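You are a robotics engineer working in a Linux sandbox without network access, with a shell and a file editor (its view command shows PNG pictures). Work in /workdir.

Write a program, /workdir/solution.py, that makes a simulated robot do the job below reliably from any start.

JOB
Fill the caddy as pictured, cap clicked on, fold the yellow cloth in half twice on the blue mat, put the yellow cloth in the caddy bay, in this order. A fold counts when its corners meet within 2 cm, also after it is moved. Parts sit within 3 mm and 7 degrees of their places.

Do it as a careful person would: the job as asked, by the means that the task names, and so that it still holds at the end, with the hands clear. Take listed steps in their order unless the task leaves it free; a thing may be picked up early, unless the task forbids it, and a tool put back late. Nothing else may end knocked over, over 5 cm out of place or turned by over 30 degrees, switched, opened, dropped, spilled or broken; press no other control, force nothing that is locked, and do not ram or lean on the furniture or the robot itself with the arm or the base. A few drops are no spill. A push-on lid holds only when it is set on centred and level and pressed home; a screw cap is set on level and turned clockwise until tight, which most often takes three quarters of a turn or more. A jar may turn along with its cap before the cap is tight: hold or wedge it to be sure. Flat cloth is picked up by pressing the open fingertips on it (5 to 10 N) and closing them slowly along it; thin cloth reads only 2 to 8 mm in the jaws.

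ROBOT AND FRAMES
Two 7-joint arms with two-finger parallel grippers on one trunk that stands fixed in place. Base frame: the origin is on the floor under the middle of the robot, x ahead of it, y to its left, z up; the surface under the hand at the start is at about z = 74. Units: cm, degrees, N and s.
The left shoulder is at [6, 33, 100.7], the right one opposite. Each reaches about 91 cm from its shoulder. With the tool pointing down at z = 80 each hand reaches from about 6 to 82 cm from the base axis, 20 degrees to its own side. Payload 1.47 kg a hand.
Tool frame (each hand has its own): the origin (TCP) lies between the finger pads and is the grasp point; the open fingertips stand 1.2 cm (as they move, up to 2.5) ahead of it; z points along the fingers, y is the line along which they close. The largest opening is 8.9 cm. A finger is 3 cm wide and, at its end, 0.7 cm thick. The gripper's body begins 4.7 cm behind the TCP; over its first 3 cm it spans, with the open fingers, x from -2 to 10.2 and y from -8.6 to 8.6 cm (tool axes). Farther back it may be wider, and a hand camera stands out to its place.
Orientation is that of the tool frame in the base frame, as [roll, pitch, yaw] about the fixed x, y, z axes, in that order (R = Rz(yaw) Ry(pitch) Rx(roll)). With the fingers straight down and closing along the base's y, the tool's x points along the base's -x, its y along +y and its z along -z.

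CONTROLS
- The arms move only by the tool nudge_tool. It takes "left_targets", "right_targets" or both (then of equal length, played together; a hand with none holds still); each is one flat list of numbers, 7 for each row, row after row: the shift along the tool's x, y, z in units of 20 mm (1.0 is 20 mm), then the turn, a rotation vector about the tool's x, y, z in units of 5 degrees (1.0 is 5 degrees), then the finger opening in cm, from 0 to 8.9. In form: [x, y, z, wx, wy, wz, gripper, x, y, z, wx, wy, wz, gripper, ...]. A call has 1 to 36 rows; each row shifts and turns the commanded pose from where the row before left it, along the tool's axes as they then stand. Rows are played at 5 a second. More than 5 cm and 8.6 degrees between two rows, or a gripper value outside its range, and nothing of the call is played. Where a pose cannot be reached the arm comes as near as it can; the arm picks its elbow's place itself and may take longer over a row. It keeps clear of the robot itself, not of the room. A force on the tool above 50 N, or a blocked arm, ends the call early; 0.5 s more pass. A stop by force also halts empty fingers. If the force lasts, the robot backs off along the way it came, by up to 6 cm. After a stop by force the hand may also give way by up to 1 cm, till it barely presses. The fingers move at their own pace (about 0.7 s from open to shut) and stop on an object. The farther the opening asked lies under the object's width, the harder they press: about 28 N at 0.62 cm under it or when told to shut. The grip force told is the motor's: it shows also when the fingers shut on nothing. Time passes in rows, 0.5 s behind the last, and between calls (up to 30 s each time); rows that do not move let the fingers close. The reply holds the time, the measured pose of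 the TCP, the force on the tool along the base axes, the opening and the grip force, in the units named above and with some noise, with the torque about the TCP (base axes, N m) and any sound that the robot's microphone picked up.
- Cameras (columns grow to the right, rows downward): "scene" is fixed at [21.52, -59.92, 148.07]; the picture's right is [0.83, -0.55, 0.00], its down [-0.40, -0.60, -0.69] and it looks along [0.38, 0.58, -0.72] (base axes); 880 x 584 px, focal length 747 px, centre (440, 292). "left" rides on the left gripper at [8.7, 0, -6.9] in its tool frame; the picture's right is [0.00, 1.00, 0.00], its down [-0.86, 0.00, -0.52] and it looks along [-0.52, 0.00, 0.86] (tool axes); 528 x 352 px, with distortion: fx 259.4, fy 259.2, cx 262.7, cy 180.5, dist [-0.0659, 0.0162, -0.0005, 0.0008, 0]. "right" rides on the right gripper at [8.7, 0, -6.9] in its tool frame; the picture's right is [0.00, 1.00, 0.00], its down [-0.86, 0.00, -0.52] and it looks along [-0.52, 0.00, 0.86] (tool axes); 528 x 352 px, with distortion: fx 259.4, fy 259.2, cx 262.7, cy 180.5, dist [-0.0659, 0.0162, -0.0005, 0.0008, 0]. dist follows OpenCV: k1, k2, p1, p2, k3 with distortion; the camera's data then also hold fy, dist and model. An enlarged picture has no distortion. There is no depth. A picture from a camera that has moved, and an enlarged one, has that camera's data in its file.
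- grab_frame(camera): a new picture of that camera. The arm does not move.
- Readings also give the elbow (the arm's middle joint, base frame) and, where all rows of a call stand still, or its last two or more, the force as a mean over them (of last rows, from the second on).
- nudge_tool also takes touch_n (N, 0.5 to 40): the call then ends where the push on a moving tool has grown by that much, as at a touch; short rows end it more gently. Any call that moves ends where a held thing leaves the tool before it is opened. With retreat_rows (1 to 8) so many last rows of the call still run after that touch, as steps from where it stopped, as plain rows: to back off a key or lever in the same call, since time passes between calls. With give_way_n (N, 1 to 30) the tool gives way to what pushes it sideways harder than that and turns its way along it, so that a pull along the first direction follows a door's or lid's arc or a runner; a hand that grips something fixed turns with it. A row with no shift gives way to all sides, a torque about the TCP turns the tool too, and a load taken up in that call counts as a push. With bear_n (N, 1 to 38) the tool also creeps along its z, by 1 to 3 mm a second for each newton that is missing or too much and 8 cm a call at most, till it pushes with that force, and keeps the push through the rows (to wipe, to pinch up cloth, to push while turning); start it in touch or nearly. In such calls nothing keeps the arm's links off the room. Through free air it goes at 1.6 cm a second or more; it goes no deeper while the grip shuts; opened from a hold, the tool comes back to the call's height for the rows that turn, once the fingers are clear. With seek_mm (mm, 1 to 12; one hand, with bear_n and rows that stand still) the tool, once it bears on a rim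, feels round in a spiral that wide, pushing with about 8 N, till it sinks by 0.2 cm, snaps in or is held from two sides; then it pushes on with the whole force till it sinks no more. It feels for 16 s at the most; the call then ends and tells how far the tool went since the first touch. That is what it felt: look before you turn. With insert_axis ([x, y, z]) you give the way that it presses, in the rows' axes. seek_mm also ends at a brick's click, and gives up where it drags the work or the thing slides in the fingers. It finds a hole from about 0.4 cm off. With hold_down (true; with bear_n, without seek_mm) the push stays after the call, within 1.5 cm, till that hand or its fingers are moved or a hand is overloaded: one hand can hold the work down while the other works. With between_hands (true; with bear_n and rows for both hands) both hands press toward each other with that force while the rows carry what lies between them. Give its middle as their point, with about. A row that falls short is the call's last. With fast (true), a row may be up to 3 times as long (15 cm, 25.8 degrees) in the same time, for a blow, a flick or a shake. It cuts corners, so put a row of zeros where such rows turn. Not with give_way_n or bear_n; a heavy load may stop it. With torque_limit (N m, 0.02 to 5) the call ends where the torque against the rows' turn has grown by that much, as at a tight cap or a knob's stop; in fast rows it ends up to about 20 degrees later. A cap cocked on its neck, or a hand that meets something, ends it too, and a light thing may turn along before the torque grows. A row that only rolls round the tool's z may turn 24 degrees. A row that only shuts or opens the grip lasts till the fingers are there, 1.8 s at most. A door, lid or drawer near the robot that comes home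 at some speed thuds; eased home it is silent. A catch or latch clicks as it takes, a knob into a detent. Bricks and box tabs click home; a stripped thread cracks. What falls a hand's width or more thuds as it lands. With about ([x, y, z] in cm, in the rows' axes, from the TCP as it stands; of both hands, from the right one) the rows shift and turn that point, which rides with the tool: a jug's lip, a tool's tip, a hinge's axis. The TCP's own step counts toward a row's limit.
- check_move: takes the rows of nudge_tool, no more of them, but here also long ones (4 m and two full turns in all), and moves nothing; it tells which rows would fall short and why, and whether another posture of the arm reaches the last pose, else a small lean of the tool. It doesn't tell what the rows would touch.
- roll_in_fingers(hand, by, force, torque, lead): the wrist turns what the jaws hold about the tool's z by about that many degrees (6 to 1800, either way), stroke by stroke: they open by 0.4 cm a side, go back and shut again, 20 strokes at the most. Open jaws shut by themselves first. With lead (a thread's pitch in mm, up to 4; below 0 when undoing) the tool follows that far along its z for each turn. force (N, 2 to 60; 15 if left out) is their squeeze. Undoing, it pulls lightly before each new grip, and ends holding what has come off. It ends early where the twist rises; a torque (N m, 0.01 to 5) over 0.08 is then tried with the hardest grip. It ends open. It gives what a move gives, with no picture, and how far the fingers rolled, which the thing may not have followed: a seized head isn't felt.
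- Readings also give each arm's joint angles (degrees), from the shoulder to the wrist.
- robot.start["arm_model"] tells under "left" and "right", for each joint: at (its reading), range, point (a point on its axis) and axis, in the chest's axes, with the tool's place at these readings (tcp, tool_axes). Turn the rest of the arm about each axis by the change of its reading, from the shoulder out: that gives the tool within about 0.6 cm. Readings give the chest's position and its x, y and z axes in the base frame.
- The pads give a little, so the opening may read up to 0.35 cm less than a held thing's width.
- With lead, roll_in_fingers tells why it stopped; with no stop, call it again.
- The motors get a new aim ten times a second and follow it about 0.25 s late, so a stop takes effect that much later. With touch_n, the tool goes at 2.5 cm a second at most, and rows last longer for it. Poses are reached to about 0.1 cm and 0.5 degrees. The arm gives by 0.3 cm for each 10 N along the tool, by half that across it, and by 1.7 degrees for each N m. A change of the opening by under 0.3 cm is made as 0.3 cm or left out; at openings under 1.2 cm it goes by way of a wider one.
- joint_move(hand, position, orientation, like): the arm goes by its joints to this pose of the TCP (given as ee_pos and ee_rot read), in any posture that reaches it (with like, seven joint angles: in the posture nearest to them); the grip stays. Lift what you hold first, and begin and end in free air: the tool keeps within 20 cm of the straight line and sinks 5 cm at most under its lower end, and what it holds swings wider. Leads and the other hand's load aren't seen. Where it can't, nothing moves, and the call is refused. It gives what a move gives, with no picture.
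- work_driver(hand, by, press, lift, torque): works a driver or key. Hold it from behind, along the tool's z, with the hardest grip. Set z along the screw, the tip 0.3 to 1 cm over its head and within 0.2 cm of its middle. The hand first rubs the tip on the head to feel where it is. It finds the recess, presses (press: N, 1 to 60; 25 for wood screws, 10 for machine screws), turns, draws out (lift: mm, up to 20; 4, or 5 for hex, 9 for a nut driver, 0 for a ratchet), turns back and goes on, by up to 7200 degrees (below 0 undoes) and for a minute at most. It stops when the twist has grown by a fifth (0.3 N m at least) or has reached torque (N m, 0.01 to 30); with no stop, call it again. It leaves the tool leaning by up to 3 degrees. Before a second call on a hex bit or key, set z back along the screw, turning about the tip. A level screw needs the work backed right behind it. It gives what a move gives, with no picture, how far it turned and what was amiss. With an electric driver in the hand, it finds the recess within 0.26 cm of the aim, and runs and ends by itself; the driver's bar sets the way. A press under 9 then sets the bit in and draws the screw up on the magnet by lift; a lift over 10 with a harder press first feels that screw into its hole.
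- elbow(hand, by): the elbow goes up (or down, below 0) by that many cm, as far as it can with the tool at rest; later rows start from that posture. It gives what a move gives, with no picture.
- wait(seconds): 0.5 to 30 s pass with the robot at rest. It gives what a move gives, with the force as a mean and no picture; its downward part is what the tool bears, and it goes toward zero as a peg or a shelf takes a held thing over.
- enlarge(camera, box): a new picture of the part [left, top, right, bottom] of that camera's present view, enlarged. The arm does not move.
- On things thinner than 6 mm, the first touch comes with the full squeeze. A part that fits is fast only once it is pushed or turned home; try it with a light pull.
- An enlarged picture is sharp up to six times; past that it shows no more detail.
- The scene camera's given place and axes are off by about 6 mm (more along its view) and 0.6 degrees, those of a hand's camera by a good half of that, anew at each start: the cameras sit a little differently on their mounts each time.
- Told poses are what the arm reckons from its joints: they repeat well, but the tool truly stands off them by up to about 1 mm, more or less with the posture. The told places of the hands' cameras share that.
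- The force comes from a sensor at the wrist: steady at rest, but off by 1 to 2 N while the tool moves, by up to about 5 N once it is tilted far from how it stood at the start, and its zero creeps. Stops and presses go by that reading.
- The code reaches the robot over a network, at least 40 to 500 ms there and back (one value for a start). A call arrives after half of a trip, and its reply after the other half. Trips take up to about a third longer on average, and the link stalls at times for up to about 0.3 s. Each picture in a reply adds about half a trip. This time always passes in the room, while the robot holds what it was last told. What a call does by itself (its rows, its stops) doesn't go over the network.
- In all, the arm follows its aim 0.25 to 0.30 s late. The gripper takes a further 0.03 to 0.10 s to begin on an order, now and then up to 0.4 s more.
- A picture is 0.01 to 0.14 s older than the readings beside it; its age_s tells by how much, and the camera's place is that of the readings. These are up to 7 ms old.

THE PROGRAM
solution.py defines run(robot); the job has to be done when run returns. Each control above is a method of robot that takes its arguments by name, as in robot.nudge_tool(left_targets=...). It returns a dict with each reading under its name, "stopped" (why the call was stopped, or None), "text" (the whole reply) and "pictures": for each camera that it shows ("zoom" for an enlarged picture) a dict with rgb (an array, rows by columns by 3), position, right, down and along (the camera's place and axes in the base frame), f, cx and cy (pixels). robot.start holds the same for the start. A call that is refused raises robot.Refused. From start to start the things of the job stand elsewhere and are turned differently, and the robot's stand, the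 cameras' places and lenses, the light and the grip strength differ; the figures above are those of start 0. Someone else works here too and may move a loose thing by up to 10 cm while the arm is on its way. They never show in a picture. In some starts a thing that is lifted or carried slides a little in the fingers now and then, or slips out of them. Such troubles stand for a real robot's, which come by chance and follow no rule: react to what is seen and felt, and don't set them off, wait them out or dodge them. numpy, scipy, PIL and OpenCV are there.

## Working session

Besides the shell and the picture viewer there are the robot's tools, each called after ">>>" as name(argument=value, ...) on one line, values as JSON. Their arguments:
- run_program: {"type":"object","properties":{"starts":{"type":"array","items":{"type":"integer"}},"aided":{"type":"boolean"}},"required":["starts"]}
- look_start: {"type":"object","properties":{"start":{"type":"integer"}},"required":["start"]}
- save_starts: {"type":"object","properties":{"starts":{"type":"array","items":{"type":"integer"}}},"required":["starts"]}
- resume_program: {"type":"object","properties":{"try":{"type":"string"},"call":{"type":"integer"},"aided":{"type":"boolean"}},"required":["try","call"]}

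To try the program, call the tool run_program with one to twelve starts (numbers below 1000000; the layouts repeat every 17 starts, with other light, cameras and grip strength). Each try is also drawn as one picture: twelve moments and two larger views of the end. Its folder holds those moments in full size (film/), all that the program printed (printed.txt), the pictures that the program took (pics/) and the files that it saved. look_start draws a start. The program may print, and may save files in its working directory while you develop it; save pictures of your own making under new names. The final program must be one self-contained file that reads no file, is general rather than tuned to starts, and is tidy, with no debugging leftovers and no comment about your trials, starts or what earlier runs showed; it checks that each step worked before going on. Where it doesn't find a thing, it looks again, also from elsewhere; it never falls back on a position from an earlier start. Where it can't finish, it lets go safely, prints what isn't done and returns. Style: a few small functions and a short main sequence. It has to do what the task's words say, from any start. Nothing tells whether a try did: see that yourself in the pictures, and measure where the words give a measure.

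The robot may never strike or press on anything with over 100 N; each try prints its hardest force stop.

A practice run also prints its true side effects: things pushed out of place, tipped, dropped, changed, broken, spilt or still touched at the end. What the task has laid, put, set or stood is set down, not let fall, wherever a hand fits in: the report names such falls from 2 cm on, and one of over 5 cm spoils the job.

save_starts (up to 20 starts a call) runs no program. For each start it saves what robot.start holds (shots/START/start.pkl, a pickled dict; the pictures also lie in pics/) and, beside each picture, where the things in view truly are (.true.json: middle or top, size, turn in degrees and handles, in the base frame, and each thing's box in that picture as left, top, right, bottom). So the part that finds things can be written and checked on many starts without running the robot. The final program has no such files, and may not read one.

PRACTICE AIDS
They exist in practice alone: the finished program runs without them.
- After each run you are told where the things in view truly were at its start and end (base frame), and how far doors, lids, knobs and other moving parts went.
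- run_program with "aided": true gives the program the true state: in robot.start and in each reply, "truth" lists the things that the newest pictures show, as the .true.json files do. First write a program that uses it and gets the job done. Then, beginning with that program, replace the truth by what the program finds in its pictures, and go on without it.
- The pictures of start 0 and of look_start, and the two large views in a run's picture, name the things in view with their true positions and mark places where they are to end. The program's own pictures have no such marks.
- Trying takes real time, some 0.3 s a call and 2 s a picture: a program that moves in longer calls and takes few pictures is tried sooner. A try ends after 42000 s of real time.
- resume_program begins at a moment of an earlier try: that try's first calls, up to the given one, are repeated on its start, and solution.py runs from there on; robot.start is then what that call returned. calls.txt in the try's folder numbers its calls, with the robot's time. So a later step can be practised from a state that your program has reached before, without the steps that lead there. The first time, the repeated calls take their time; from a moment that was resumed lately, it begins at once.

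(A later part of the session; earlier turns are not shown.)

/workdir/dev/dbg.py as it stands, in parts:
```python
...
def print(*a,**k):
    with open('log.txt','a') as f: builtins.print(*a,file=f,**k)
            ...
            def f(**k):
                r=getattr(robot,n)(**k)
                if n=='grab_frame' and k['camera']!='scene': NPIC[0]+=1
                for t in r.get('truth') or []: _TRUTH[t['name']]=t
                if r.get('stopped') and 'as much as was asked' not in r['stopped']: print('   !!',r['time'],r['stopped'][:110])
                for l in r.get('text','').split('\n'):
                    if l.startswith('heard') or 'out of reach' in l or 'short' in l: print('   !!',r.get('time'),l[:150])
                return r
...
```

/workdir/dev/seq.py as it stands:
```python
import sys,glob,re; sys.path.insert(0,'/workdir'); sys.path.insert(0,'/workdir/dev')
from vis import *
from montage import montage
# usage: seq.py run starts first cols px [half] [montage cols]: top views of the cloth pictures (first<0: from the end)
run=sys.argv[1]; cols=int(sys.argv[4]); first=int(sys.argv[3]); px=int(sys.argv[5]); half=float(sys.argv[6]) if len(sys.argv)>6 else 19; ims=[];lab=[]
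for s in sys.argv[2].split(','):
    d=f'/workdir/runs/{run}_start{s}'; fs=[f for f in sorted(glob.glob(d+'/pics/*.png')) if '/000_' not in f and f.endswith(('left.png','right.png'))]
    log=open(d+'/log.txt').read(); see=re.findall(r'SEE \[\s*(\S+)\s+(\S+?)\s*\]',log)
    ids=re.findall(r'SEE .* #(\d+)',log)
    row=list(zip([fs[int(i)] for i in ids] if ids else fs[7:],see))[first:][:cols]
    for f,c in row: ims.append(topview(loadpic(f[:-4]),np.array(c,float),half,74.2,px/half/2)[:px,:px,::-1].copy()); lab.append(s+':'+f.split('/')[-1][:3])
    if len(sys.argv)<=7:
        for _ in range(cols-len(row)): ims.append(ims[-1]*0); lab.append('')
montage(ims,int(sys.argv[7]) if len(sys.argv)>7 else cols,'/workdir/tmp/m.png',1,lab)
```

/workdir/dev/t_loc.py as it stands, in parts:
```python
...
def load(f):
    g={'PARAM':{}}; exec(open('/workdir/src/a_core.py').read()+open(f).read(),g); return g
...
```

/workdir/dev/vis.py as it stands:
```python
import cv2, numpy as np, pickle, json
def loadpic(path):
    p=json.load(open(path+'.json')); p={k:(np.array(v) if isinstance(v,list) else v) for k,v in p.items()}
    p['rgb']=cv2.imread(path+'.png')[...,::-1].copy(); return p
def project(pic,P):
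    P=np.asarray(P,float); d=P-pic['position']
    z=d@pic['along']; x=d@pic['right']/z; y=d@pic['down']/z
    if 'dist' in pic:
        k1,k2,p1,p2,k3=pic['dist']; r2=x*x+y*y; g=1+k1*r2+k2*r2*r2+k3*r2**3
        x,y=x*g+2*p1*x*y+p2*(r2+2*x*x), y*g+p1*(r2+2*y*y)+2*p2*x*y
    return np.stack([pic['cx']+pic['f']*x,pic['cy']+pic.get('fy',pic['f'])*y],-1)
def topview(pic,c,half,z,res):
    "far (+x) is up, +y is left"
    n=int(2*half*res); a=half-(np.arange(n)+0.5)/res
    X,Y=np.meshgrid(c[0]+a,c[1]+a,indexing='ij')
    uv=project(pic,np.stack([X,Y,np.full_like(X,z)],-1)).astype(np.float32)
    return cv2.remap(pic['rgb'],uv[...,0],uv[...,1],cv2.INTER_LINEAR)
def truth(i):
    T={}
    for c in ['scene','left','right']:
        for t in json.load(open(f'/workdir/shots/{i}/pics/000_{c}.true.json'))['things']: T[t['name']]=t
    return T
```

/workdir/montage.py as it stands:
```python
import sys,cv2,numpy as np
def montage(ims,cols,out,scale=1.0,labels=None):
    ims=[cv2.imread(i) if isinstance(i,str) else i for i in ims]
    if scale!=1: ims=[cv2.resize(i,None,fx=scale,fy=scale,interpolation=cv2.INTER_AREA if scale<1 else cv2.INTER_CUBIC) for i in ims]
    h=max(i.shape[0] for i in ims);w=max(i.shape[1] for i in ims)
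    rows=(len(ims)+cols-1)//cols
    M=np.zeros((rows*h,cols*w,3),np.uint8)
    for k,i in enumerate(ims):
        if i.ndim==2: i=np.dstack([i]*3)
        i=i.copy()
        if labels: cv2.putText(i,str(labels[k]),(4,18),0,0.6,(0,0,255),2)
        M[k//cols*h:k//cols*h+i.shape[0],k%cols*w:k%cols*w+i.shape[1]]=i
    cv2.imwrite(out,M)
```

View /workdir/tmp/m.png

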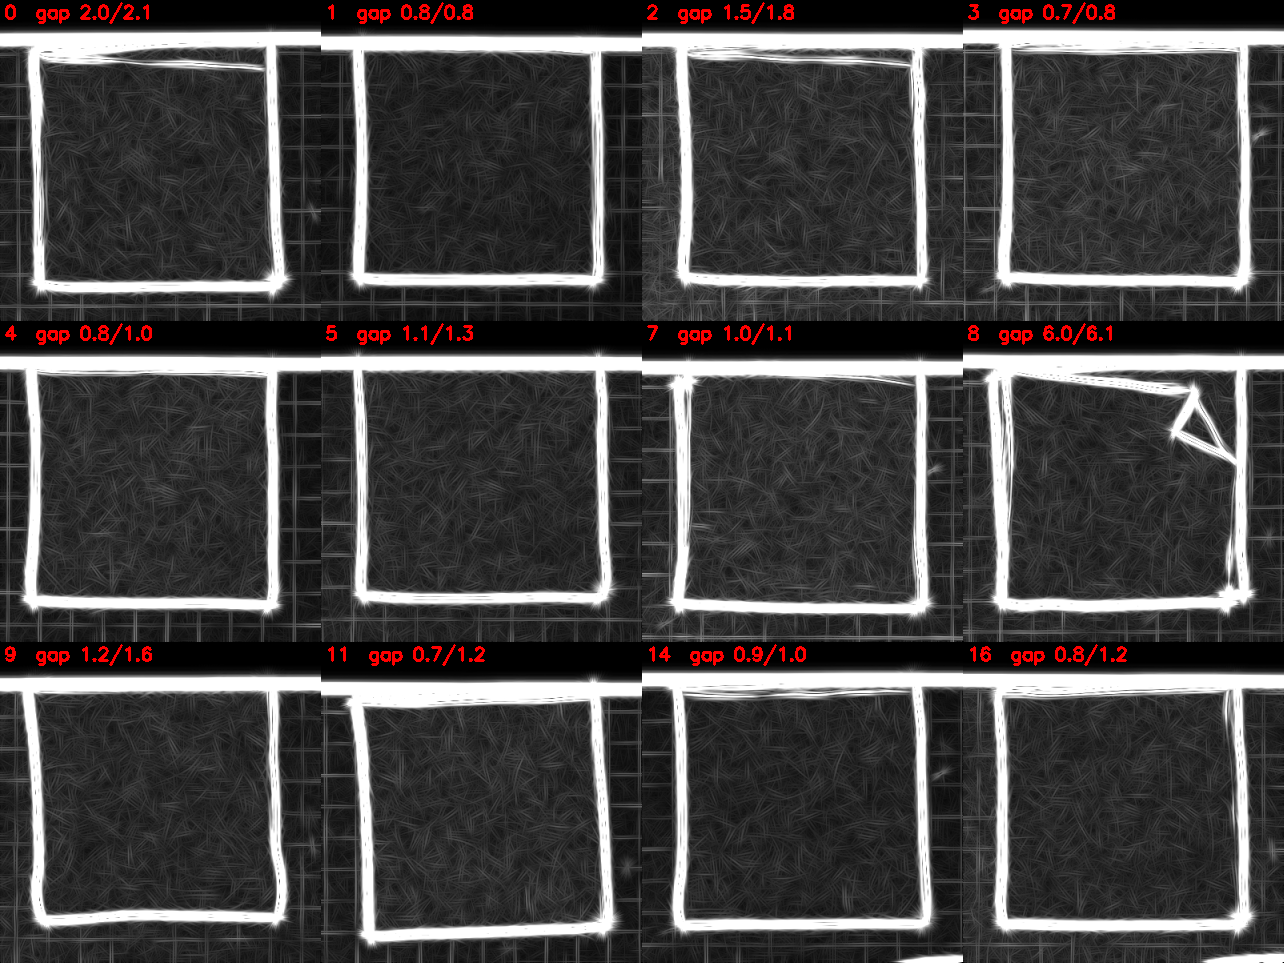

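```bash
cd /workdir; for s in 0 2 7 9 3 8; do echo "== $s"; sed -n '/FOLD1/,$p' runs/045_start$s/log.txt | grep -vE "^SLIDE|caddy|under|freed|EDGE" | sed -E 's/Pinch\(spot=array//g; s/[0-9]{2}:[0-9]{2} #[0-9]+//' | cut -c1-210 | head -12; grep -B1 FOLD1 runs/045_start$s/log.txt | head -1 | cut -c1-200; done
```

```text
== 0
FOLD1 {'left': ([52.99, 33.38]), yaw=94.12361957416107, lean=array([0., 0.])), 'right': ([56.04,  8.34]), yaw=94.59139907486531, lean=array([0., 0.]))}
  pinched l w0.29 f5 Fz-0 r w0.29 f4 Fz-0 |68.3,8.0,3.0 43.6,5.4,0.2 39.9,34.2,0.2 59.9,35.2,0.9| gap 38.6/38.7
  hangs |36.5,4.7,1.3 37.3,6.9,1.5 66.0,6.0,1.2 65.1,5.1,1.2| gap 29.5/29.5
  SEE [51.34 17.25] area 423 w 14.60 d 30.26 full 0.957 turn 0.0 |36.2,9.9,0.2 37.3,10.6,0.3 66.5,10.7,0.5 65.4,10.2,0.7| gap 30.3/30.3 175.8 
  SEE [47.6  17.35] area 419 w 14.80 d 29.75 full 0.951 turn 0.0 |32.6,10.0,-0.4 33.6,10.7,0.0 62.5,10.6,0.5 61.4,10.0,0.7| gap 29.9/29.9 194.8 
  gripped r w0.29 f28 Fz4 |33.2,10.0,2.5 33.8,10.9,1.0 62.5,10.6,0.5 61.4,10.0,0.7| gap 29.3/29.4
  placed r w0.29 f28 Fz0 [58.9  15.35 78.26 90.01 14.2  -0.1 ] |60.0,10.2,4.1 59.4,10.8,2.7 62.6,10.6,0.7 61.5,10.1,0.7| gap 3.2/4.3
  SEE [55.21 17.23] area 209 w 14.55 d 14.93 full 0.962 turn 1.5 |62.9,10.1,0.4 61.0,10.6,1.0 62.6,10.6,0.2 61.5,10.0,0.3| gap 2.0/2.1 220.2 
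PACKET pose [47.34 17.35  0.  ] strip 30.258937953781718 14.600000000000204 extent [ 0.55 -7.57] [15.38  7.3 ] |62.9,10.1,0.4 61.0,10.6,1.0 62.6,10.6,0.2 61.5,10.0,0.3| gap 2.0/2.1
  SEE [45.79 18.56] area 210 w 14.85 d 14.75 full 0.957 turn 0.5 |38.6,11.0,0.4 39.1,12.9,1.0 39.1,11.2,0.2 38.6,12.3,0.3| gap 2.0/2.1 246.6 
  SEE [40.14 18.6 ] area 212 w 14.91 d 14.97 full 0.952 turn 0.9 |33.1,11.0,0.1 33.5,12.9,0.8 33.6,11.2,-0.1 33.1,12.3,0.0| gap 1.9/2.1 270.4 
  gripped r w0.45 f28 Fz4 |33.9,11.1,2.7 34.0,13.0,2.4 33.9,11.3,1.6 33.7,12.4,2.4| gap 1.9/1.9
  SEE [52.57 20.65] area 727 w 28.91 d 26.24 full 0.958 turn 4.2 |63.1,7.7,2.2 41.4,5.3,0.2 38.1,34.1,0.2 61.7,35.0,0.8| gap 36.4/36.4 136.2 02:32 #10
== 2
FOLD1 {'left': ([57.52, 21.07]), yaw=88.26840909672003, lean=array([0., 0.])), 'right': ([57.8 , -4.36]), yaw=90.00018681008301, lean=array([0., 0.]))}
  pinched l w0.28 f12 Fz-0 r w0.25 f28 Fz0 |65.1,-6.1,0.9 44.9,-6.0,0.2 44.7,23.4,0.6 66.0,22.1,2.9| gap 35.9/35.9
  hangs |41.5,-3.2,1.5 42.1,-1.1,1.3 71.2,-0.7,1.7 70.5,-2.8,2.1| gap 29.8/29.8
  SEE [56.03  9.82] area 424 w 14.42 d 30.16 full 0.976 turn 0.2 |41.4,2.6,0.6 42.0,3.0,0.3 71.3,3.0,0.2 70.6,3.2,1.8| gap 29.9/29.9 182.3 
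  SEE [52.52  9.91] area 422 w 14.83 d 29.90 full 0.952 turn 0.9 |37.9,2.5,0.1 38.6,3.0,-0.1 67.7,3.0,0.2 67.0,3.1,1.8| gap 29.8/29.8 203.8 
  gripped l w0.28 f28 Fz2 |38.4,2.6,1.9 38.6,3.1,0.9 67.7,3.0,0.2 67.0,3.2,1.8| gap 29.3/29.4
  placed l w0.28 f28 Fz-1 [65.22  8.99 78.47 91.63 -8.71  0.15] |66.7,3.2,2.8 62.5,5.1,3.2 67.7,3.0,0.2 67.1,3.1,1.8| gap 5.6/6.4
  SEE [60.12  9.89] area 209 w 14.67 d 14.72 full 0.966 turn 1.0 |67.5,2.9,0.8 66.2,3.3,1.2 67.7,3.0,0.2 67.3,2.7,0.7| gap 1.5/1.8 241.0 
PACKET pose [52.39  9.91  0.88] strip 30.159336095874323 14.423166892369654 extent [ 0.37 -7.47] [15.09  7.21] |67.5,2.9,0.8 66.2,3.3,1.2 67.7,3.0,0.2 67.3,2.7,0.7| gap 1.5/1.8
  SEE [50.63 11.06] area 208 w 14.66 d 14.60 full 0.974 turn 0.6 |43.6,4.0,0.7 43.9,5.3,1.1 43.7,3.7,0.2 43.4,4.1,0.6| gap 1.6/1.8 264.6 
  SEE [45.05 11.13] area 210 w 14.76 d 14.90 full 0.955 turn 1.8 |38.1,4.0,0.3 38.2,5.3,0.7 38.4,3.7,-0.7 37.8,4.1,0.3| gap 1.6/2.1 288.5 
  gripped r w0.45 f28 Fz0 |38.8,4.1,2.4 38.8,5.4,2.5 38.4,3.9,1.5 38.6,4.2,2.4| gap 1.6/1.8
  SEE [56.15  8.39] area 747 w 29.26 d 26.68 full 0.957 turn -0.5 |66.9,-6.1,0.8 43.2,-6.0,0.2 43.1,23.3,0.7 67.6,21.9,2.8| gap 37.8/37.8 140.7 02:32 #10
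== 7
FOLD1 {'left': ([52.12, 23.73]), yaw=89.5857001991532, lean=array([0., 0.])), 'right': ([52.52, -2.13]), yaw=89.594796111579, lean=array([0., 0.]))}
  pinched l w0.24 f13 Fz0 r w0.29 f4 Fz-0 |39.1,25.5,0.2 39.6,-3.8,0.2 59.8,-4.0,0.9 59.0,25.4,0.4| gap 36.0/36.0
  hangs |66.7,-1.4,1.8 37.4,-0.4,1.5 36.6,-1.7,1.2 65.9,-2.1,1.4| gap 30.1/30.1
  SEE [51.82  9.77] area 432 w 14.64 d 30.21 full 0.978 turn -0.4 |66.8,3.1,0.9 37.5,3.0,0.2 36.7,2.5,0.3 66.1,2.4,0.8| gap 30.1/30.1 216.9 
  SEE [47.77  9.74] area 426 w 14.81 d 30.25 full 0.952 turn -0.7 |62.7,3.0,0.8 33.5,3.0,-0.2 32.7,2.5,-0.4 62.1,2.3,0.8| gap 30.0/30.0 234.8 
  gripped r w0.29 f28 Fz0 |62.7,3.0,0.8 33.9,3.1,1.7 33.3,2.6,2.6 62.1,2.3,0.8| gap 29.4/29.5
  placed r w0.29 f28 Fz0 [60.19  6.76 79.08 88.8  -1.1   0.02] |62.8,3.1,0.8 60.0,2.8,3.9 60.0,2.4,4.7 62.4,2.7,0.9| gap 2.9/4.9
  SEE [56.12  9.7 ] area 218 w 15.10 d 14.90 full 0.969 turn 0.0 |62.8,2.9,0.3 62.3,2.5,0.8 63.3,2.2,0.4 62.4,2.6,0.3| gap 1.0/1.1 260.1 
PACKET pose [47.8   9.74 -0.71] strip 30.207224057139417 14.639825123767178 extent [ 0.85 -7.57] [15.84  7.69] |62.8,2.9,0.3 62.3,2.5,0.8 63.3,2.2,0.4 62.4,2.6,0.3| gap 1.0/1.1
  SEE [46.07 11.53] area 219 w 14.97 d 15.13 full 0.966 turn 1.8 |39.2,4.4,0.3 38.8,5.0,0.8 38.5,3.9,0.4 38.9,4.8,0.4| gap 1.1/1.2 283.0 
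  SEE [40.08 11.64] area 218 w 14.95 d 15.16 full 0.959 turn 1.0 |33.2,4.5,-0.2 32.8,5.3,0.3 32.6,4.1,-0.2 33.0,4.9,-0.2| gap 1.2/1.3 305.5 
  gripped r w0.43 f28 Fz0 |33.9,4.6,2.1 33.7,5.5,3.2 33.6,4.3,3.2 33.8,5.0,2.6| gap 1.2/1.4
  SEE [50.88 10.78] area 766 w 29.60 d 26.70 full 0.970 turn 0.0 |37.3,25.5,0.2 37.8,-3.8,0.3 61.5,-3.9,0.9 60.7,25.3,0.4| gap 38.1/38.1 173.8 02:35 #11
== 9
FOLD1 {'left': ([48.02, 35.23]), yaw=87.4999312444359, lean=array([0., 0.])), 'right': ([47.32,  9.41]), yaw=87.26000730885028, lean=array([0., 0.]))}
  pinched l w0.27 f3 Fz0 r w0.27 f5 Fz-0 |54.5,7.5,0.8 34.3,8.2,0.4 35.2,37.3,0.3 54.8,36.6,0.6| gap 35.5/35.5
  hangs |31.4,5.1,1.6 32.0,6.7,1.3 61.1,7.0,1.6 60.5,4.7,1.5| gap 29.8/29.8
  SEE [45.99 17.21] area 427 w 14.54 d 30.17 full 0.974 turn -0.0 |31.4,10.0,1.4 31.8,10.1,0.3 61.0,10.2,0.2 60.6,9.9,0.4| gap 29.6/29.6 240.9 
  SEE [42.38 17.22] area 417 w 14.79 d 30.01 full 0.940 turn 0.5 |27.7,10.0,0.4 28.4,10.2,-0.5 57.4,10.3,0.2 57.0,9.9,0.4| gap 29.7/29.7 259.1 
   !! None right hand would fall short: row 3, 4, 5, 6, 7, 8, 9, 10, 11, 12 (row 3: the arm would meet the other arm; short by 2.7 cm and 7.0 degrees; another po
   !! None right hand would fall short: row 3, 4, 5, 6, 7 (row 3: the arm would meet the other arm; short by 1.5 cm and 3.0 degrees; another posture of the arm r
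  gripped r w0.27 f28 Fz1 |28.6,10.0,2.6 28.1,10.6,1.0 57.4,10.3,0.2 57.0,9.9,0.4| gap 29.3/29.3
  placed r w0.27 f28 Fz0 [54.36 16.34 78.46 90.8   5.2   0.17] |55.7,10.6,3.8 54.2,11.3,3.9 57.4,10.3,0.2 57.1,10.0,0.5| gap 3.4/5.0
  SEE [50.17 17.21] area 207 w 14.79 d 14.79 full 0.947 turn 2.5 |57.8,10.4,0.3 56.6,10.5,1.3 57.4,10.3,0.2 57.1,9.9,0.3| gap 1.2/1.6 284.0 
PACKET pose [42.3  17.22  0.49] strip 30.171868457511408 14.539580023940012 extent [ 0.63 -7.66] [15.4   7.54] |57.8,10.4,0.3 56.6,10.5,1.3 57.4,10.3,0.2 57.1,9.9,0.3| gap 1.2/1.6
  SEE [40.58 18.61] area 206 w 14.80 d 14.69 full 0.947 turn 0.9 |33.5,11.2,0.2 33.6,12.5,1.3 33.4,11.6,0.2 33.1,11.9,0.3| gap 1.3/1.7 306.0 
  SEE [46.16 22.37] area 765 w 29.56 d 26.48 full 0.978 turn -2.4 |55.9,7.3,0.5 32.6,8.3,0.4 33.6,37.5,0.5 56.8,36.4,0.6| gap 37.5/37.5 199.8 02:37 #12
== 3
FOLD1 {'left': ([46.65, 23.53]), yaw=91.25249395104362, lean=array([0., 0.])), 'right': ([46.48, -2.18]), yaw=91.25678192633416, lean=array([0., 0.]))}
  pinched l w0.29 f11 Fz0 r w0.29 f10 Fz-0 |53.7,25.7,0.6 54.0,-3.5,0.8 33.5,-4.4,0.2 33.5,25.0,0.2| gap 36.2/36.3
  hangs |56.1,-1.7,1.2 26.8,-0.8,1.4 26.5,0.6,1.4 55.9,0.3,1.3| gap 29.7/29.7
  SEE [41.13  9.88] area 428 w 14.60 d 30.10 full 0.973 turn 0.0 |56.1,2.4,0.6 26.8,2.6,0.3 26.4,2.9,0.2 55.8,2.7,0.2| gap 29.7/29.7 176.6 
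  SEE [37.77  9.87] area 421 w 14.75 d 29.79 full 0.959 turn 0.3 |52.6,2.4,0.6 23.4,2.6,0.0 23.2,2.8,-0.7 52.3,2.6,0.2| gap 29.4/29.4 196.3 
   !! None right hand would fall short: row 5, 6 (row 5: the arm would meet the robot's body; short by 1.3 cm and 0.0 degrees; another posture of the arm reaches
   !! None right hand would fall short: row 5, 6 (row 5: the arm would meet the robot's body; short by 0.6 cm and 0.0 degrees; another posture of the arm reaches
  gripped r w0.29 f28 Fz0 |52.6,2.4,0.6 23.8,2.8,2.0 23.4,3.0,1.9 52.3,2.6,0.2| gap 29.2/29.2
  placed r w0.29 f28 Fz0 [ 50.87   7.94  78.2   90.65 -20.     0.08] |52.7,2.4,0.6 51.7,3.3,2.9 49.8,3.2,3.8 52.4,2.7,0.2| gap 3.0/4.5
  SEE [45.38  9.81] area 210 w 14.71 d 14.68 full 0.974 turn -0.5 |52.7,2.4,0.5 52.6,2.8,0.7 52.1,2.7,0.9 52.4,2.6,0.2| gap 0.7/0.8 222.8 
PACKET pose [37.61  9.87  0.33] strip 30.099877493432086 14.600000000000207 extent [ 0.34 -7.42] [15.06  7.34] |52.7,2.4,0.5 52.6,2.8,0.7 52.1,2.7,0.9 52.4,2.6,0.2| gap 0.7/0.8
  SEE [35.64 11.24] area 210 w 14.73 d 14.73 full 0.969 turn 1.5 |28.5,3.6,0.5 28.9,3.8,0.7 28.8,4.3,0.9 28.8,4.0,0.2| gap 0.8/0.9 249.9 
  SEE [45.25 10.68] area 763 w 29.80 d 26.30 full 0.973 turn 0.0 |55.6,25.6,0.6 55.8,-3.5,0.8 31.9,-4.3,0.2 31.9,24.9,0.2| gap 38.2/38.2 135.6 02:30 #10
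== 8
FOLD1 {'left': ([67.8 , 28.65]), yaw=92.09816214367028, lean=array([0., 0.])), 'right': ([69.62,  2.89]), yaw=91.6987613717361, lean=array([-0.86, 28.99]))}
  pinched l w0.29 f2 Fz-0 r w0.23 f27 Fz1 |76.6,1.6,0.4 74.7,30.6,0.5 55.2,30.1,0.1 57.2,1.2,2.0| gap 35.6/35.6
  hangs |50.5,-2.3,2.1 77.9,-5.1,3.7 81.0,-0.6,2.9 52.0,0.8,2.4| gap 30.5/30.6
  SEE [66.07 10.47] area 425 w 14.60 d 30.40 full 0.957 turn 0.0 |51.5,3.4,2.5 80.2,4.0,2.4 81.4,5.4,0.2 53.3,5.5,0.2| gap 30.0/30.1 250.3 
  SEE [62.57 10.17] area 424 w 14.92 d 30.39 full 0.935 turn -0.5 |47.8,3.1,1.5 76.7,4.0,2.4 77.9,5.4,0.2 50.4,6.0,0.1| gap 30.2/30.2 273.5 
  gripped l w0.29 f28 Fz0 |48.0,3.2,2.4 76.7,4.0,2.4 77.9,5.4,0.2 50.9,6.4,0.2| gap 30.0/30.1
  placed l w0.29 f28 Fz-0 [74.41  8.08 78.24 88.99 14.   -0.15] |75.5,3.2,4.2 77.3,3.9,2.2 78.3,5.4,0.2 73.2,7.1,1.0| gap 5.4/5.5
  SEE [70.7  10.35] area 219 w 15.25 d 14.84 full 0.967 turn 1.5 |78.2,2.7,0.5 77.7,3.4,0.4 78.3,5.4,0.2 73.9,6.9,1.6| gap 6.0/6.1 308.6 
PACKET pose [62.56 10.17 -0.5 ] strip 30.399991077893567 14.600000000000207 extent [ 0.62 -7.35] [15.72  8.06] |78.2,2.7,0.5 77.7,3.4,0.4 78.3,5.4,0.2 73.9,6.9,1.6| gap 6.0/6.1
  SEE [60.67 11.84] area 218 w 14.97 d 15.25 full 0.957 turn 1.1 |53.0,4.2,0.5 53.7,4.7,0.4 55.7,4.1,0.2 57.2,8.6,1.6| gap 6.1/6.2 333.3 
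  SEE [55.01 11.8 ] area 219 w 15.07 d 15.21 full 0.953 turn 1.2 |47.3,4.3,-0.2 48.0,4.8,-0.2 50.0,4.2,0.1 51.2,8.7,1.6| gap 5.9/6.1 355.5 
  gripped r w0.40 f28 Fz-0 |48.2,4.4,3.0 48.7,4.8,2.2 49.7,4.2,0.1 50.8,8.7,0.9| gap 5.0/5.4
  SEE [67.06 15.83] area 757 w 29.53 d 26.55 full 0.965 turn 2.6 |78.2,1.4,0.5 76.7,30.4,0.4 53.2,29.7,0.1 55.4,1.0,2.1| gap 37.8/37.8 207.2 02:37 #13
```

```bash
cd /workdir; cat > tmp/sh.py <<'E'
import glob,re,numpy as np
np.set_printoptions(precision=1,suppress=True,linewidth=200)
def C(l): return np.array([[float(v) for v in t.split(',')] for t in l.split('|')[1].split()])
for d in sorted(glob.glob('/workdir/runs/04[3-5]_*')):
    try: L=open(d+'/log.txt').read().split('\n')
    except: continue
    for i,l in enumerate(L):
        if l.startswith('FOLD1'):
            try:
                flat=C([x for x in L[:i] if 'SEE' in x][-1]); h=C([x for x in L[i:] if 'hangs' in x][0]); s=C([x for x in L[i:] if 'SEE' in x][0])
            except Exception as e: continue
            o=np.argsort(flat[:,0]); n=o[:2][np.argsort(flat[o[:2],1])]; f=o[2:][np.argsort(flat[o[2:],1])]  # right,left
            P=[x for x in L[i:] if x.startswith('PACKET')]
            pk=C(P[0]) if P else np.zeros((4,3))
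            print(d[-11:],'idx',n,f,'hang shear',(h[f]-h[n])[:,0],'strip shear',(s[f]-s[n])[:,0],'over',(s[n]-s[f])[:,1],'packet dx top,2nd,3rd,bot',(pk[[n[0],f[0],f[1],n[1]],0]-pk[n[1],0]),'dy',(pk[[n[0],f[0],f[1],n[1]],1]-pk[n[1],1]), P[0].split('gap')[-1] if P else '')
E
python3 tmp/sh.py
```

```text
/045_start0 idx [1 2] [0 3] hang shear [-0.8 -0.9] strip shear [-1.1 -1.1] over [0.7 0.5] packet dx top,2nd,3rd,bot [-1.6  0.3 -1.1  0. ] dy [ 0.  -0.5 -0.6  0. ]  2.0/2.1
/045_start1 idx [2 3] [1 0] hang shear [0.1 0.2] strip shear [0.2 0.2] over [0.3 0.6] packet dx top,2nd,3rd,bot [-0.2  0.6  0.3  0. ] dy [-0.3 -0.2 -0.6  0. ]  0.8/0.8
045_start11 idx [0 3] [1 2] hang shear [0.3 0.7] strip shear [0.2 0.2] over [0.3 0.4] packet dx top,2nd,3rd,bot [-0.4  0.3  0.1  0. ] dy [-0.2 -0.2 -0.3  0. ]  0.7/1.2
045_start14 idx [0 3] [1 2] hang shear [0.6 0.3] strip shear [0.4 0.1] over [ 0.5 -0.1] packet dx top,2nd,3rd,bot [-0.7 -0.6  0.2  0. ] dy [0.4 0.1 0.2 0. ]  0.9/1.0
045_start16 idx [2 3] [1 0] hang shear [0.5 0.3] strip shear [0.6 0.5] over [0.5 0.2] packet dx top,2nd,3rd,bot [0.1 0.6 0.6 0. ] dy [ 0.5  0.3 -0.1  0. ]  0.8/1.2
/045_start2 idx [1 2] [0 3] hang shear [-0.6 -0.7] strip shear [-0.6 -0.7] over [ 0.4 -0.2] packet dx top,2nd,3rd,bot [-1.5 -0.2 -0.4  0. ] dy [ 0.3 -0.1 -0.3  0. ]  1.5/1.8
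/045_start3 idx [2 3] [1 0] hang shear [0.3 0.2] strip shear [0.4 0.3] over [0.3 0.3] packet dx top,2nd,3rd,bot [-0.3  0.2  0.3  0. ] dy [ 0.1  0.2 -0.2  0. ]  0.7/0.8
/045_start4 idx [2 3] [1 0] hang shear [0.3 0.4] strip shear [0.2 0.1] over [0.2 0.3] packet dx top,2nd,3rd,bot [-0.5  0.1  0.2  0. ] dy [-0.1  0.  -0.4  0. ]  0.8/1.0
/045_start5 idx [2 3] [1 0] hang shear [0.3 0.2] strip shear [0.2 0. ] over [0.1 0.3] packet dx top,2nd,3rd,bot [-1.  -0.4  0.   0. ] dy [-0.4 -0.4 -0.3  0. ]  1.1/1.3
/045_start7 idx [1 0] [2 3] hang shear [-0.8 -0.8] strip shear [-0.8 -0.7] over [0.5 0.7] packet dx top,2nd,3rd,bot [-0.5  0.5 -0.4  0. ] dy [-0.4 -0.7 -0.3  0. ]  1.0/1.1
/045_start8 idx [3 2] [0 1] hang shear [-1.5 -3.1] strip shear [-1.8 -1.2] over [2.1 1.4] packet dx top,2nd,3rd,bot [-4.4 -0.1 -0.6  0. ] dy [ 1.5 -2.7 -2.   0. ]  6.0/6.1
/045_start9 idx [1 2] [0 3] hang shear [-0.6 -0.6] strip shear [-0.4 -0.4] over [0.1 0.3] packet dx top,2nd,3rd,bot [-0.8  0.4 -0.3  0. ] dy [ 0.2  0.1 -0.4  0. ]  1.2/1.6
```

```bash
cd /workdir; for s in 14 11 8; do echo "== $s"; sed -n '1,/FOLD1/p' runs/045_start$s/log.txt | grep -E "SEE|SPREAD|DRAW|DRAG|UPSET|LAYOUT" | sed -E 's/Pinch\(spot=array//g; s/[0-9]{2}:[0-9]{2} #[0-9]+//; s/(yaw=-?[0-9]+)\.[0-9]+/\1/g; s/lean=array//g' | cut -c1-175; done; python3 - <<'E'
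import json
a=json.load(open('/workdir/runs/045_start0/pics/122_zoom.json')); print(a)
import glob
print(json.load(open(sorted(glob.glob('/workdir/runs/045_start0/pics/12[01]_right.json'))[-1])))
E
python3 dev/seq.py 045 14 0 10 300 20 5
```

```text
== 14
LAYOUT 14 {'zoom': 1, 'rounds': 8, 'attempts': 2, 'deep': 16.5, 'keep': 1, 'short': 0.9, 'zend': 1.9, 'off': 3} edge 49.67499999999997
  SEE [68.81 37.92] area 197 w 18.45 d 17.46 full 0.613 turn -11.8 |69.8,47.5,0.5 62.2,43.2,0.1 60.1,30.7,2.1 78.1,41.8,0.2| gap 21.1/21.2 43.3 
DRAG ([62.42, 32.82]), yaw=-8, ([0., 0.])) [50.88 -4.12]
  SEE [61.88 12.69] area 365 w 30.36 d 19.70 full 0.610 turn 4.9 |59.9,27.5,0.2 53.4,23.8,0.2 53.3,-3.5,0.2 72.4,11.7,0.4| gap 31.7/31.7 59.3 
SPREAD -60 doubt -1.04 (([69.6 , 12.77]), yaw=52, ([0., 0.])), ([55.24, -0.36]), yaw=7, ([0., 0.]))) (90, 90) 19.4597158944939
  SEE [67.17  9.91] area 601 w 23.31 d 29.65 full 0.870 turn -1.7 |52.4,22.1,0.2 54.1,2.7,0.6 80.0,-2.7,0.2 81.4,20.9,0.2| gap 37.1/37.1 93.6 
SPREAD 90 doubt -0.24 (([80.07, 18.4 ]), yaw=-6, ([17.88, -2.04])), ([53.84, 19.33]), yaw=-2, ([ 9.99, -0.52]))) (90, 90) 26.23935030315537
  SEE [64.83  9.52] area 747 w 29.74 d 26.39 full 0.951 turn 2.3 |76.2,-4.9,0.8 52.8,-4.6,0.2 51.1,24.1,0.2 74.8,24.0,1.0| gap 38.4/38.4 129.5 
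SPREAD 180 doubt -1.60 (([53.85, 22.84]), yaw=90, ([0., 0.])), ([55.36, -3.47]), yaw=97, ([0., 0.]))) (90, 90) 26.355388686763575
  SEE [65.14 10.61] area 710 w 30.27 d 24.56 full 0.954 turn 1.3 |53.1,-4.8,0.2 74.5,-3.5,0.4 73.9,25.3,0.6 52.5,24.6,0.2| gap 36.6/36.6 164.4 
SPREAD 180 doubt -1.51 (([55.2 , 23.49]), yaw=89, ([0., 0.])), ([55.74, -3.37]), yaw=91, ([0., 0.]))) (90, 90) 26.86067540016934
  SEE [66.52 10.52] area 743 w 29.99 d 26.36 full 0.940 turn 1.0 |77.4,-4.4,1.1 53.6,-3.7,0.2 52.9,25.3,0.3 74.7,24.9,0.4| gap 38.5/38.5 199.4 
SPREAD 180 doubt -0.90 (([55.68, 24.17]), yaw=91, ([0., 0.])), ([56.3 , -2.55]), yaw=91, ([0., 0.]))) (90, 90) 26.73460906157412
  SEE [65.44 10.09] area 706 w 30.42 d 24.49 full 0.947 turn 2.3 |53.6,-5.4,0.2 74.7,-3.8,0.4 74.1,25.0,0.6 52.5,24.2,0.3| gap 36.7/36.7 233.1 
SPREAD 180 doubt -1.76 (([55.23, 22.89]), yaw=93, ([0., 0.])), ([56.26, -3.98]), yaw=93, ([0., 0.]))) (90, 90) 26.892370698668014
  SEE [66.42 10.76] area 749 w 30.00 d 26.32 full 0.948 turn 1.3 |77.4,-4.0,1.1 53.5,-3.6,0.2 53.0,25.4,0.3 74.6,25.0,0.4| gap 38.2/38.2 267.7 
SPREAD 180 doubt -1.55 (([55.62, 24.28]), yaw=89, ([0., 0.])), ([56.12, -2.51]), yaw=91, ([0., 0.]))) (90, 90) 26.79753880174413
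  SEE [65.54  9.77] area 725 w 29.76 d 25.40 full 0.959 turn 2.2 |53.3,-5.5,0.2 74.6,-4.0,0.4 74.7,24.8,0.4 52.2,24.1,0.3| gap 37.1/37.1 302.3 
== 11
LAYOUT 11 {'zoom': 1, 'rounds': 8, 'attempts': 2, 'deep': 16.5, 'keep': 1, 'short': 0.9, 'zend': 2.6, 'off': 2} edge 49.67499999999997
  SEE [74.24 23.4 ] area 199 w 18.49 d 17.43 full 0.617 turn -13.9 |73.8,33.2,0.1 68.7,26.3,0.1 68.9,14.8,0.2 82.0,29.2,0.1| gap 19.5/19.5 48.4 
DRAG ([70.57, 17.38]), yaw=-3, ([0., 0.])) [50.62 -8.  ]
  SEE [61.28  7.65] area 436 w 22.75 d 28.46 full 0.673 turn 37.1 |69.3,21.6,0.2 62.0,18.9,0.2 54.4,-7.5,0.2 79.0,8.1,0.4| gap 32.7/32.7 68.5 
SPREAD -60 doubt -0.62 (([76.34,  7.19]), yaw=-50, ([ 11.97, -14.76])), ([54.82, -4.38]), yaw=22, ([0., 0.]))) (0, 90) 24.43523388042025
  SEE [64.66  7.28] area 802 w 28.96 d 29.16 full 0.950 turn 5.5 |48.6,20.4,0.0 52.6,-7.9,0.4 80.7,-5.3,0.2 75.2,22.0,0.2| gap 41.1/41.1 107.3 
SPREAD 180 doubt 3.71 (([74.25, 19.31]), yaw=136, ([ 2.92, -2.73])), ([79.09, -2.94]), yaw=14, ([26.14,  6.77]))) (90, 0) 22.77462374683106
  SEE [64.92  9.55] area 735 w 29.58 d 28.36 full 0.877 turn -8.8 |53.0,26.5,0.1 48.9,-1.9,0.2 77.2,-5.2,0.7 77.0,19.8,0.2| gap 39.9/39.9 146.8 
SPREAD 180 doubt 1.65 (([75.4 , 20.24]), yaw=-7, ([ 5.95, -0.75])), ([55.55, 24.78]), yaw=-96, ([ 2.57, 23.86]))) (90, 0) 20.361468648237942
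  SEE [66.06  7.9 ] area 655 w 28.94 d 24.89 full 0.909 turn 4.4 |75.1,-5.2,1.2 55.4,-7.5,0.2 54.1,21.6,0.3 72.9,17.7,0.7| gap 34.0/34.1 188.8 
SPREAD 180 doubt -1.24 (([56.57, 20.23]), yaw=85, ([0., 0.])), ([57.94, -5.94]), yaw=100, ([0., 0.]))) (90, 90) 26.203712178342496
  SEE [64.53  6.44] area 760 w 29.78 d 26.35 full 0.968 turn 1.1 |51.6,-8.7,0.2 74.7,-7.6,0.4 74.6,21.4,0.9 51.6,19.9,1.5| gap 37.9/37.9 228.0 
== 8
LAYOUT 8 {'zoom': 1, 'rounds': 8, 'attempts': 2, 'deep': 16.5, 'keep': 1, 'short': 0.9, 'zend': 1.9, 'off': 2} edge 49.62499999999997
  SEE [75.77 21.59] area 220 w 21.73 d 15.91 full 0.635 turn -20.7 |79.6,29.6,0.7 70.9,26.5,0.1 64.3,13.8,0.2 85.1,21.1,0.2| gap 22.0/22.0 46.2 
DRAG ([66.26, 16.55]), yaw=-24, ([0., 0.])) [50.88 -0.84]
  SEE [64.59 12.71] area 423 w 20.74 d 28.36 full 0.719 turn 32.2 |73.8,25.4,0.1 65.9,24.3,0.2 55.8,-0.7,0.2 81.8,12.7,0.2| gap 31.7/31.7 62.6 
SPREAD -60 doubt -0.41 (([78.88, 11.9 ]), yaw=-52, ([ 14.57, -19.07])), ([56.35,  2.42]), yaw=18, ([0., 0.]))) (0, 90) 24.450785718235863
  SEE [64.82 13.78] area 812 w 29.33 d 29.69 full 0.932 turn 7.4 |48.2,26.2,-0.1 53.4,-1.8,0.3 81.6,1.4,0.2 73.9,28.5,0.1| gap 41.6/41.6 98.3 
DRAW left ([74.41, 27.22]), yaw=7, ([0.99, 0.13]))
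  SEE [58.59 12.02] area 308 w 14.44 d 28.24 full 0.754 turn 44.5 |61.4,19.9,0.8 63.2,20.6,0.2 72.3,18.2,0.7 52.1,-2.0,0.8| gap 28.6/28.6 134.9 
SPREAD -60 doubt -1.00 (([70.27, 16.72]), yaw=39, ([0., 0.])), ([52.82,  1.59]), yaw=15, ([0., 0.]))) (90, 90) 23.096571930055017
  SEE [71.85 15.05] area 583 w 29.77 d 26.96 full 0.727 turn -22.5 |53.4,6.3,0.3 67.1,26.2,0.6 79.3,27.9,1.0 80.8,0.5,0.2| gap 33.7/33.7 171.4 
  SEE [71.81 15.04] area 582 w 29.69 d 26.96 full 0.728 turn -22.5 |53.4,6.3,0.3 67.1,26.2,0.6 79.3,27.9,1.0 80.8,0.5,0.2| gap 33.7/33.7 172.8 
SPREAD 180 doubt -0.38 (([66.08, 27.29]), yaw=65, ([0., 0.])), ([56.41,  6.56]), yaw=64, ([0., 0.]))) (90, 90) 22.870447147711314
  SEE [67.06 15.83] area 757 w 29.53 d 26.55 full 0.965 turn 2.6 |78.2,1.4,0.5 76.7,30.4,0.4 53.2,29.7,0.1 55.4,1.0,2.1| gap 37.8/37.8 207.2 
{'position': [57.27, 17.36, 108.02], 'right': [0.0036, -1.0, 0.0027], 'down': [-0.9609, -0.0027, 0.2768], 'along': [-0.2768, -0.0035, -0.9609], 'f': 643.2, 'cx': 260.8, 'cy': 305.3, 'age_s': 0.028}
{'position': [57.26, 17.34, 108.04], 'right': [0.0028, -1.0, 0.0024], 'down': [-0.961, -0.002, 0.2766], 'along': [-0.2766, -0.0031, -0.961], 'f': 259.4, 'cx': 262.7, 'cy': 180.5, 'fy': 259.2, 'dist': [-0.0659, 0.0162, -0.0005, 0.0008, 0], 'model': 'radial', 'age_s': 0.038}
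```

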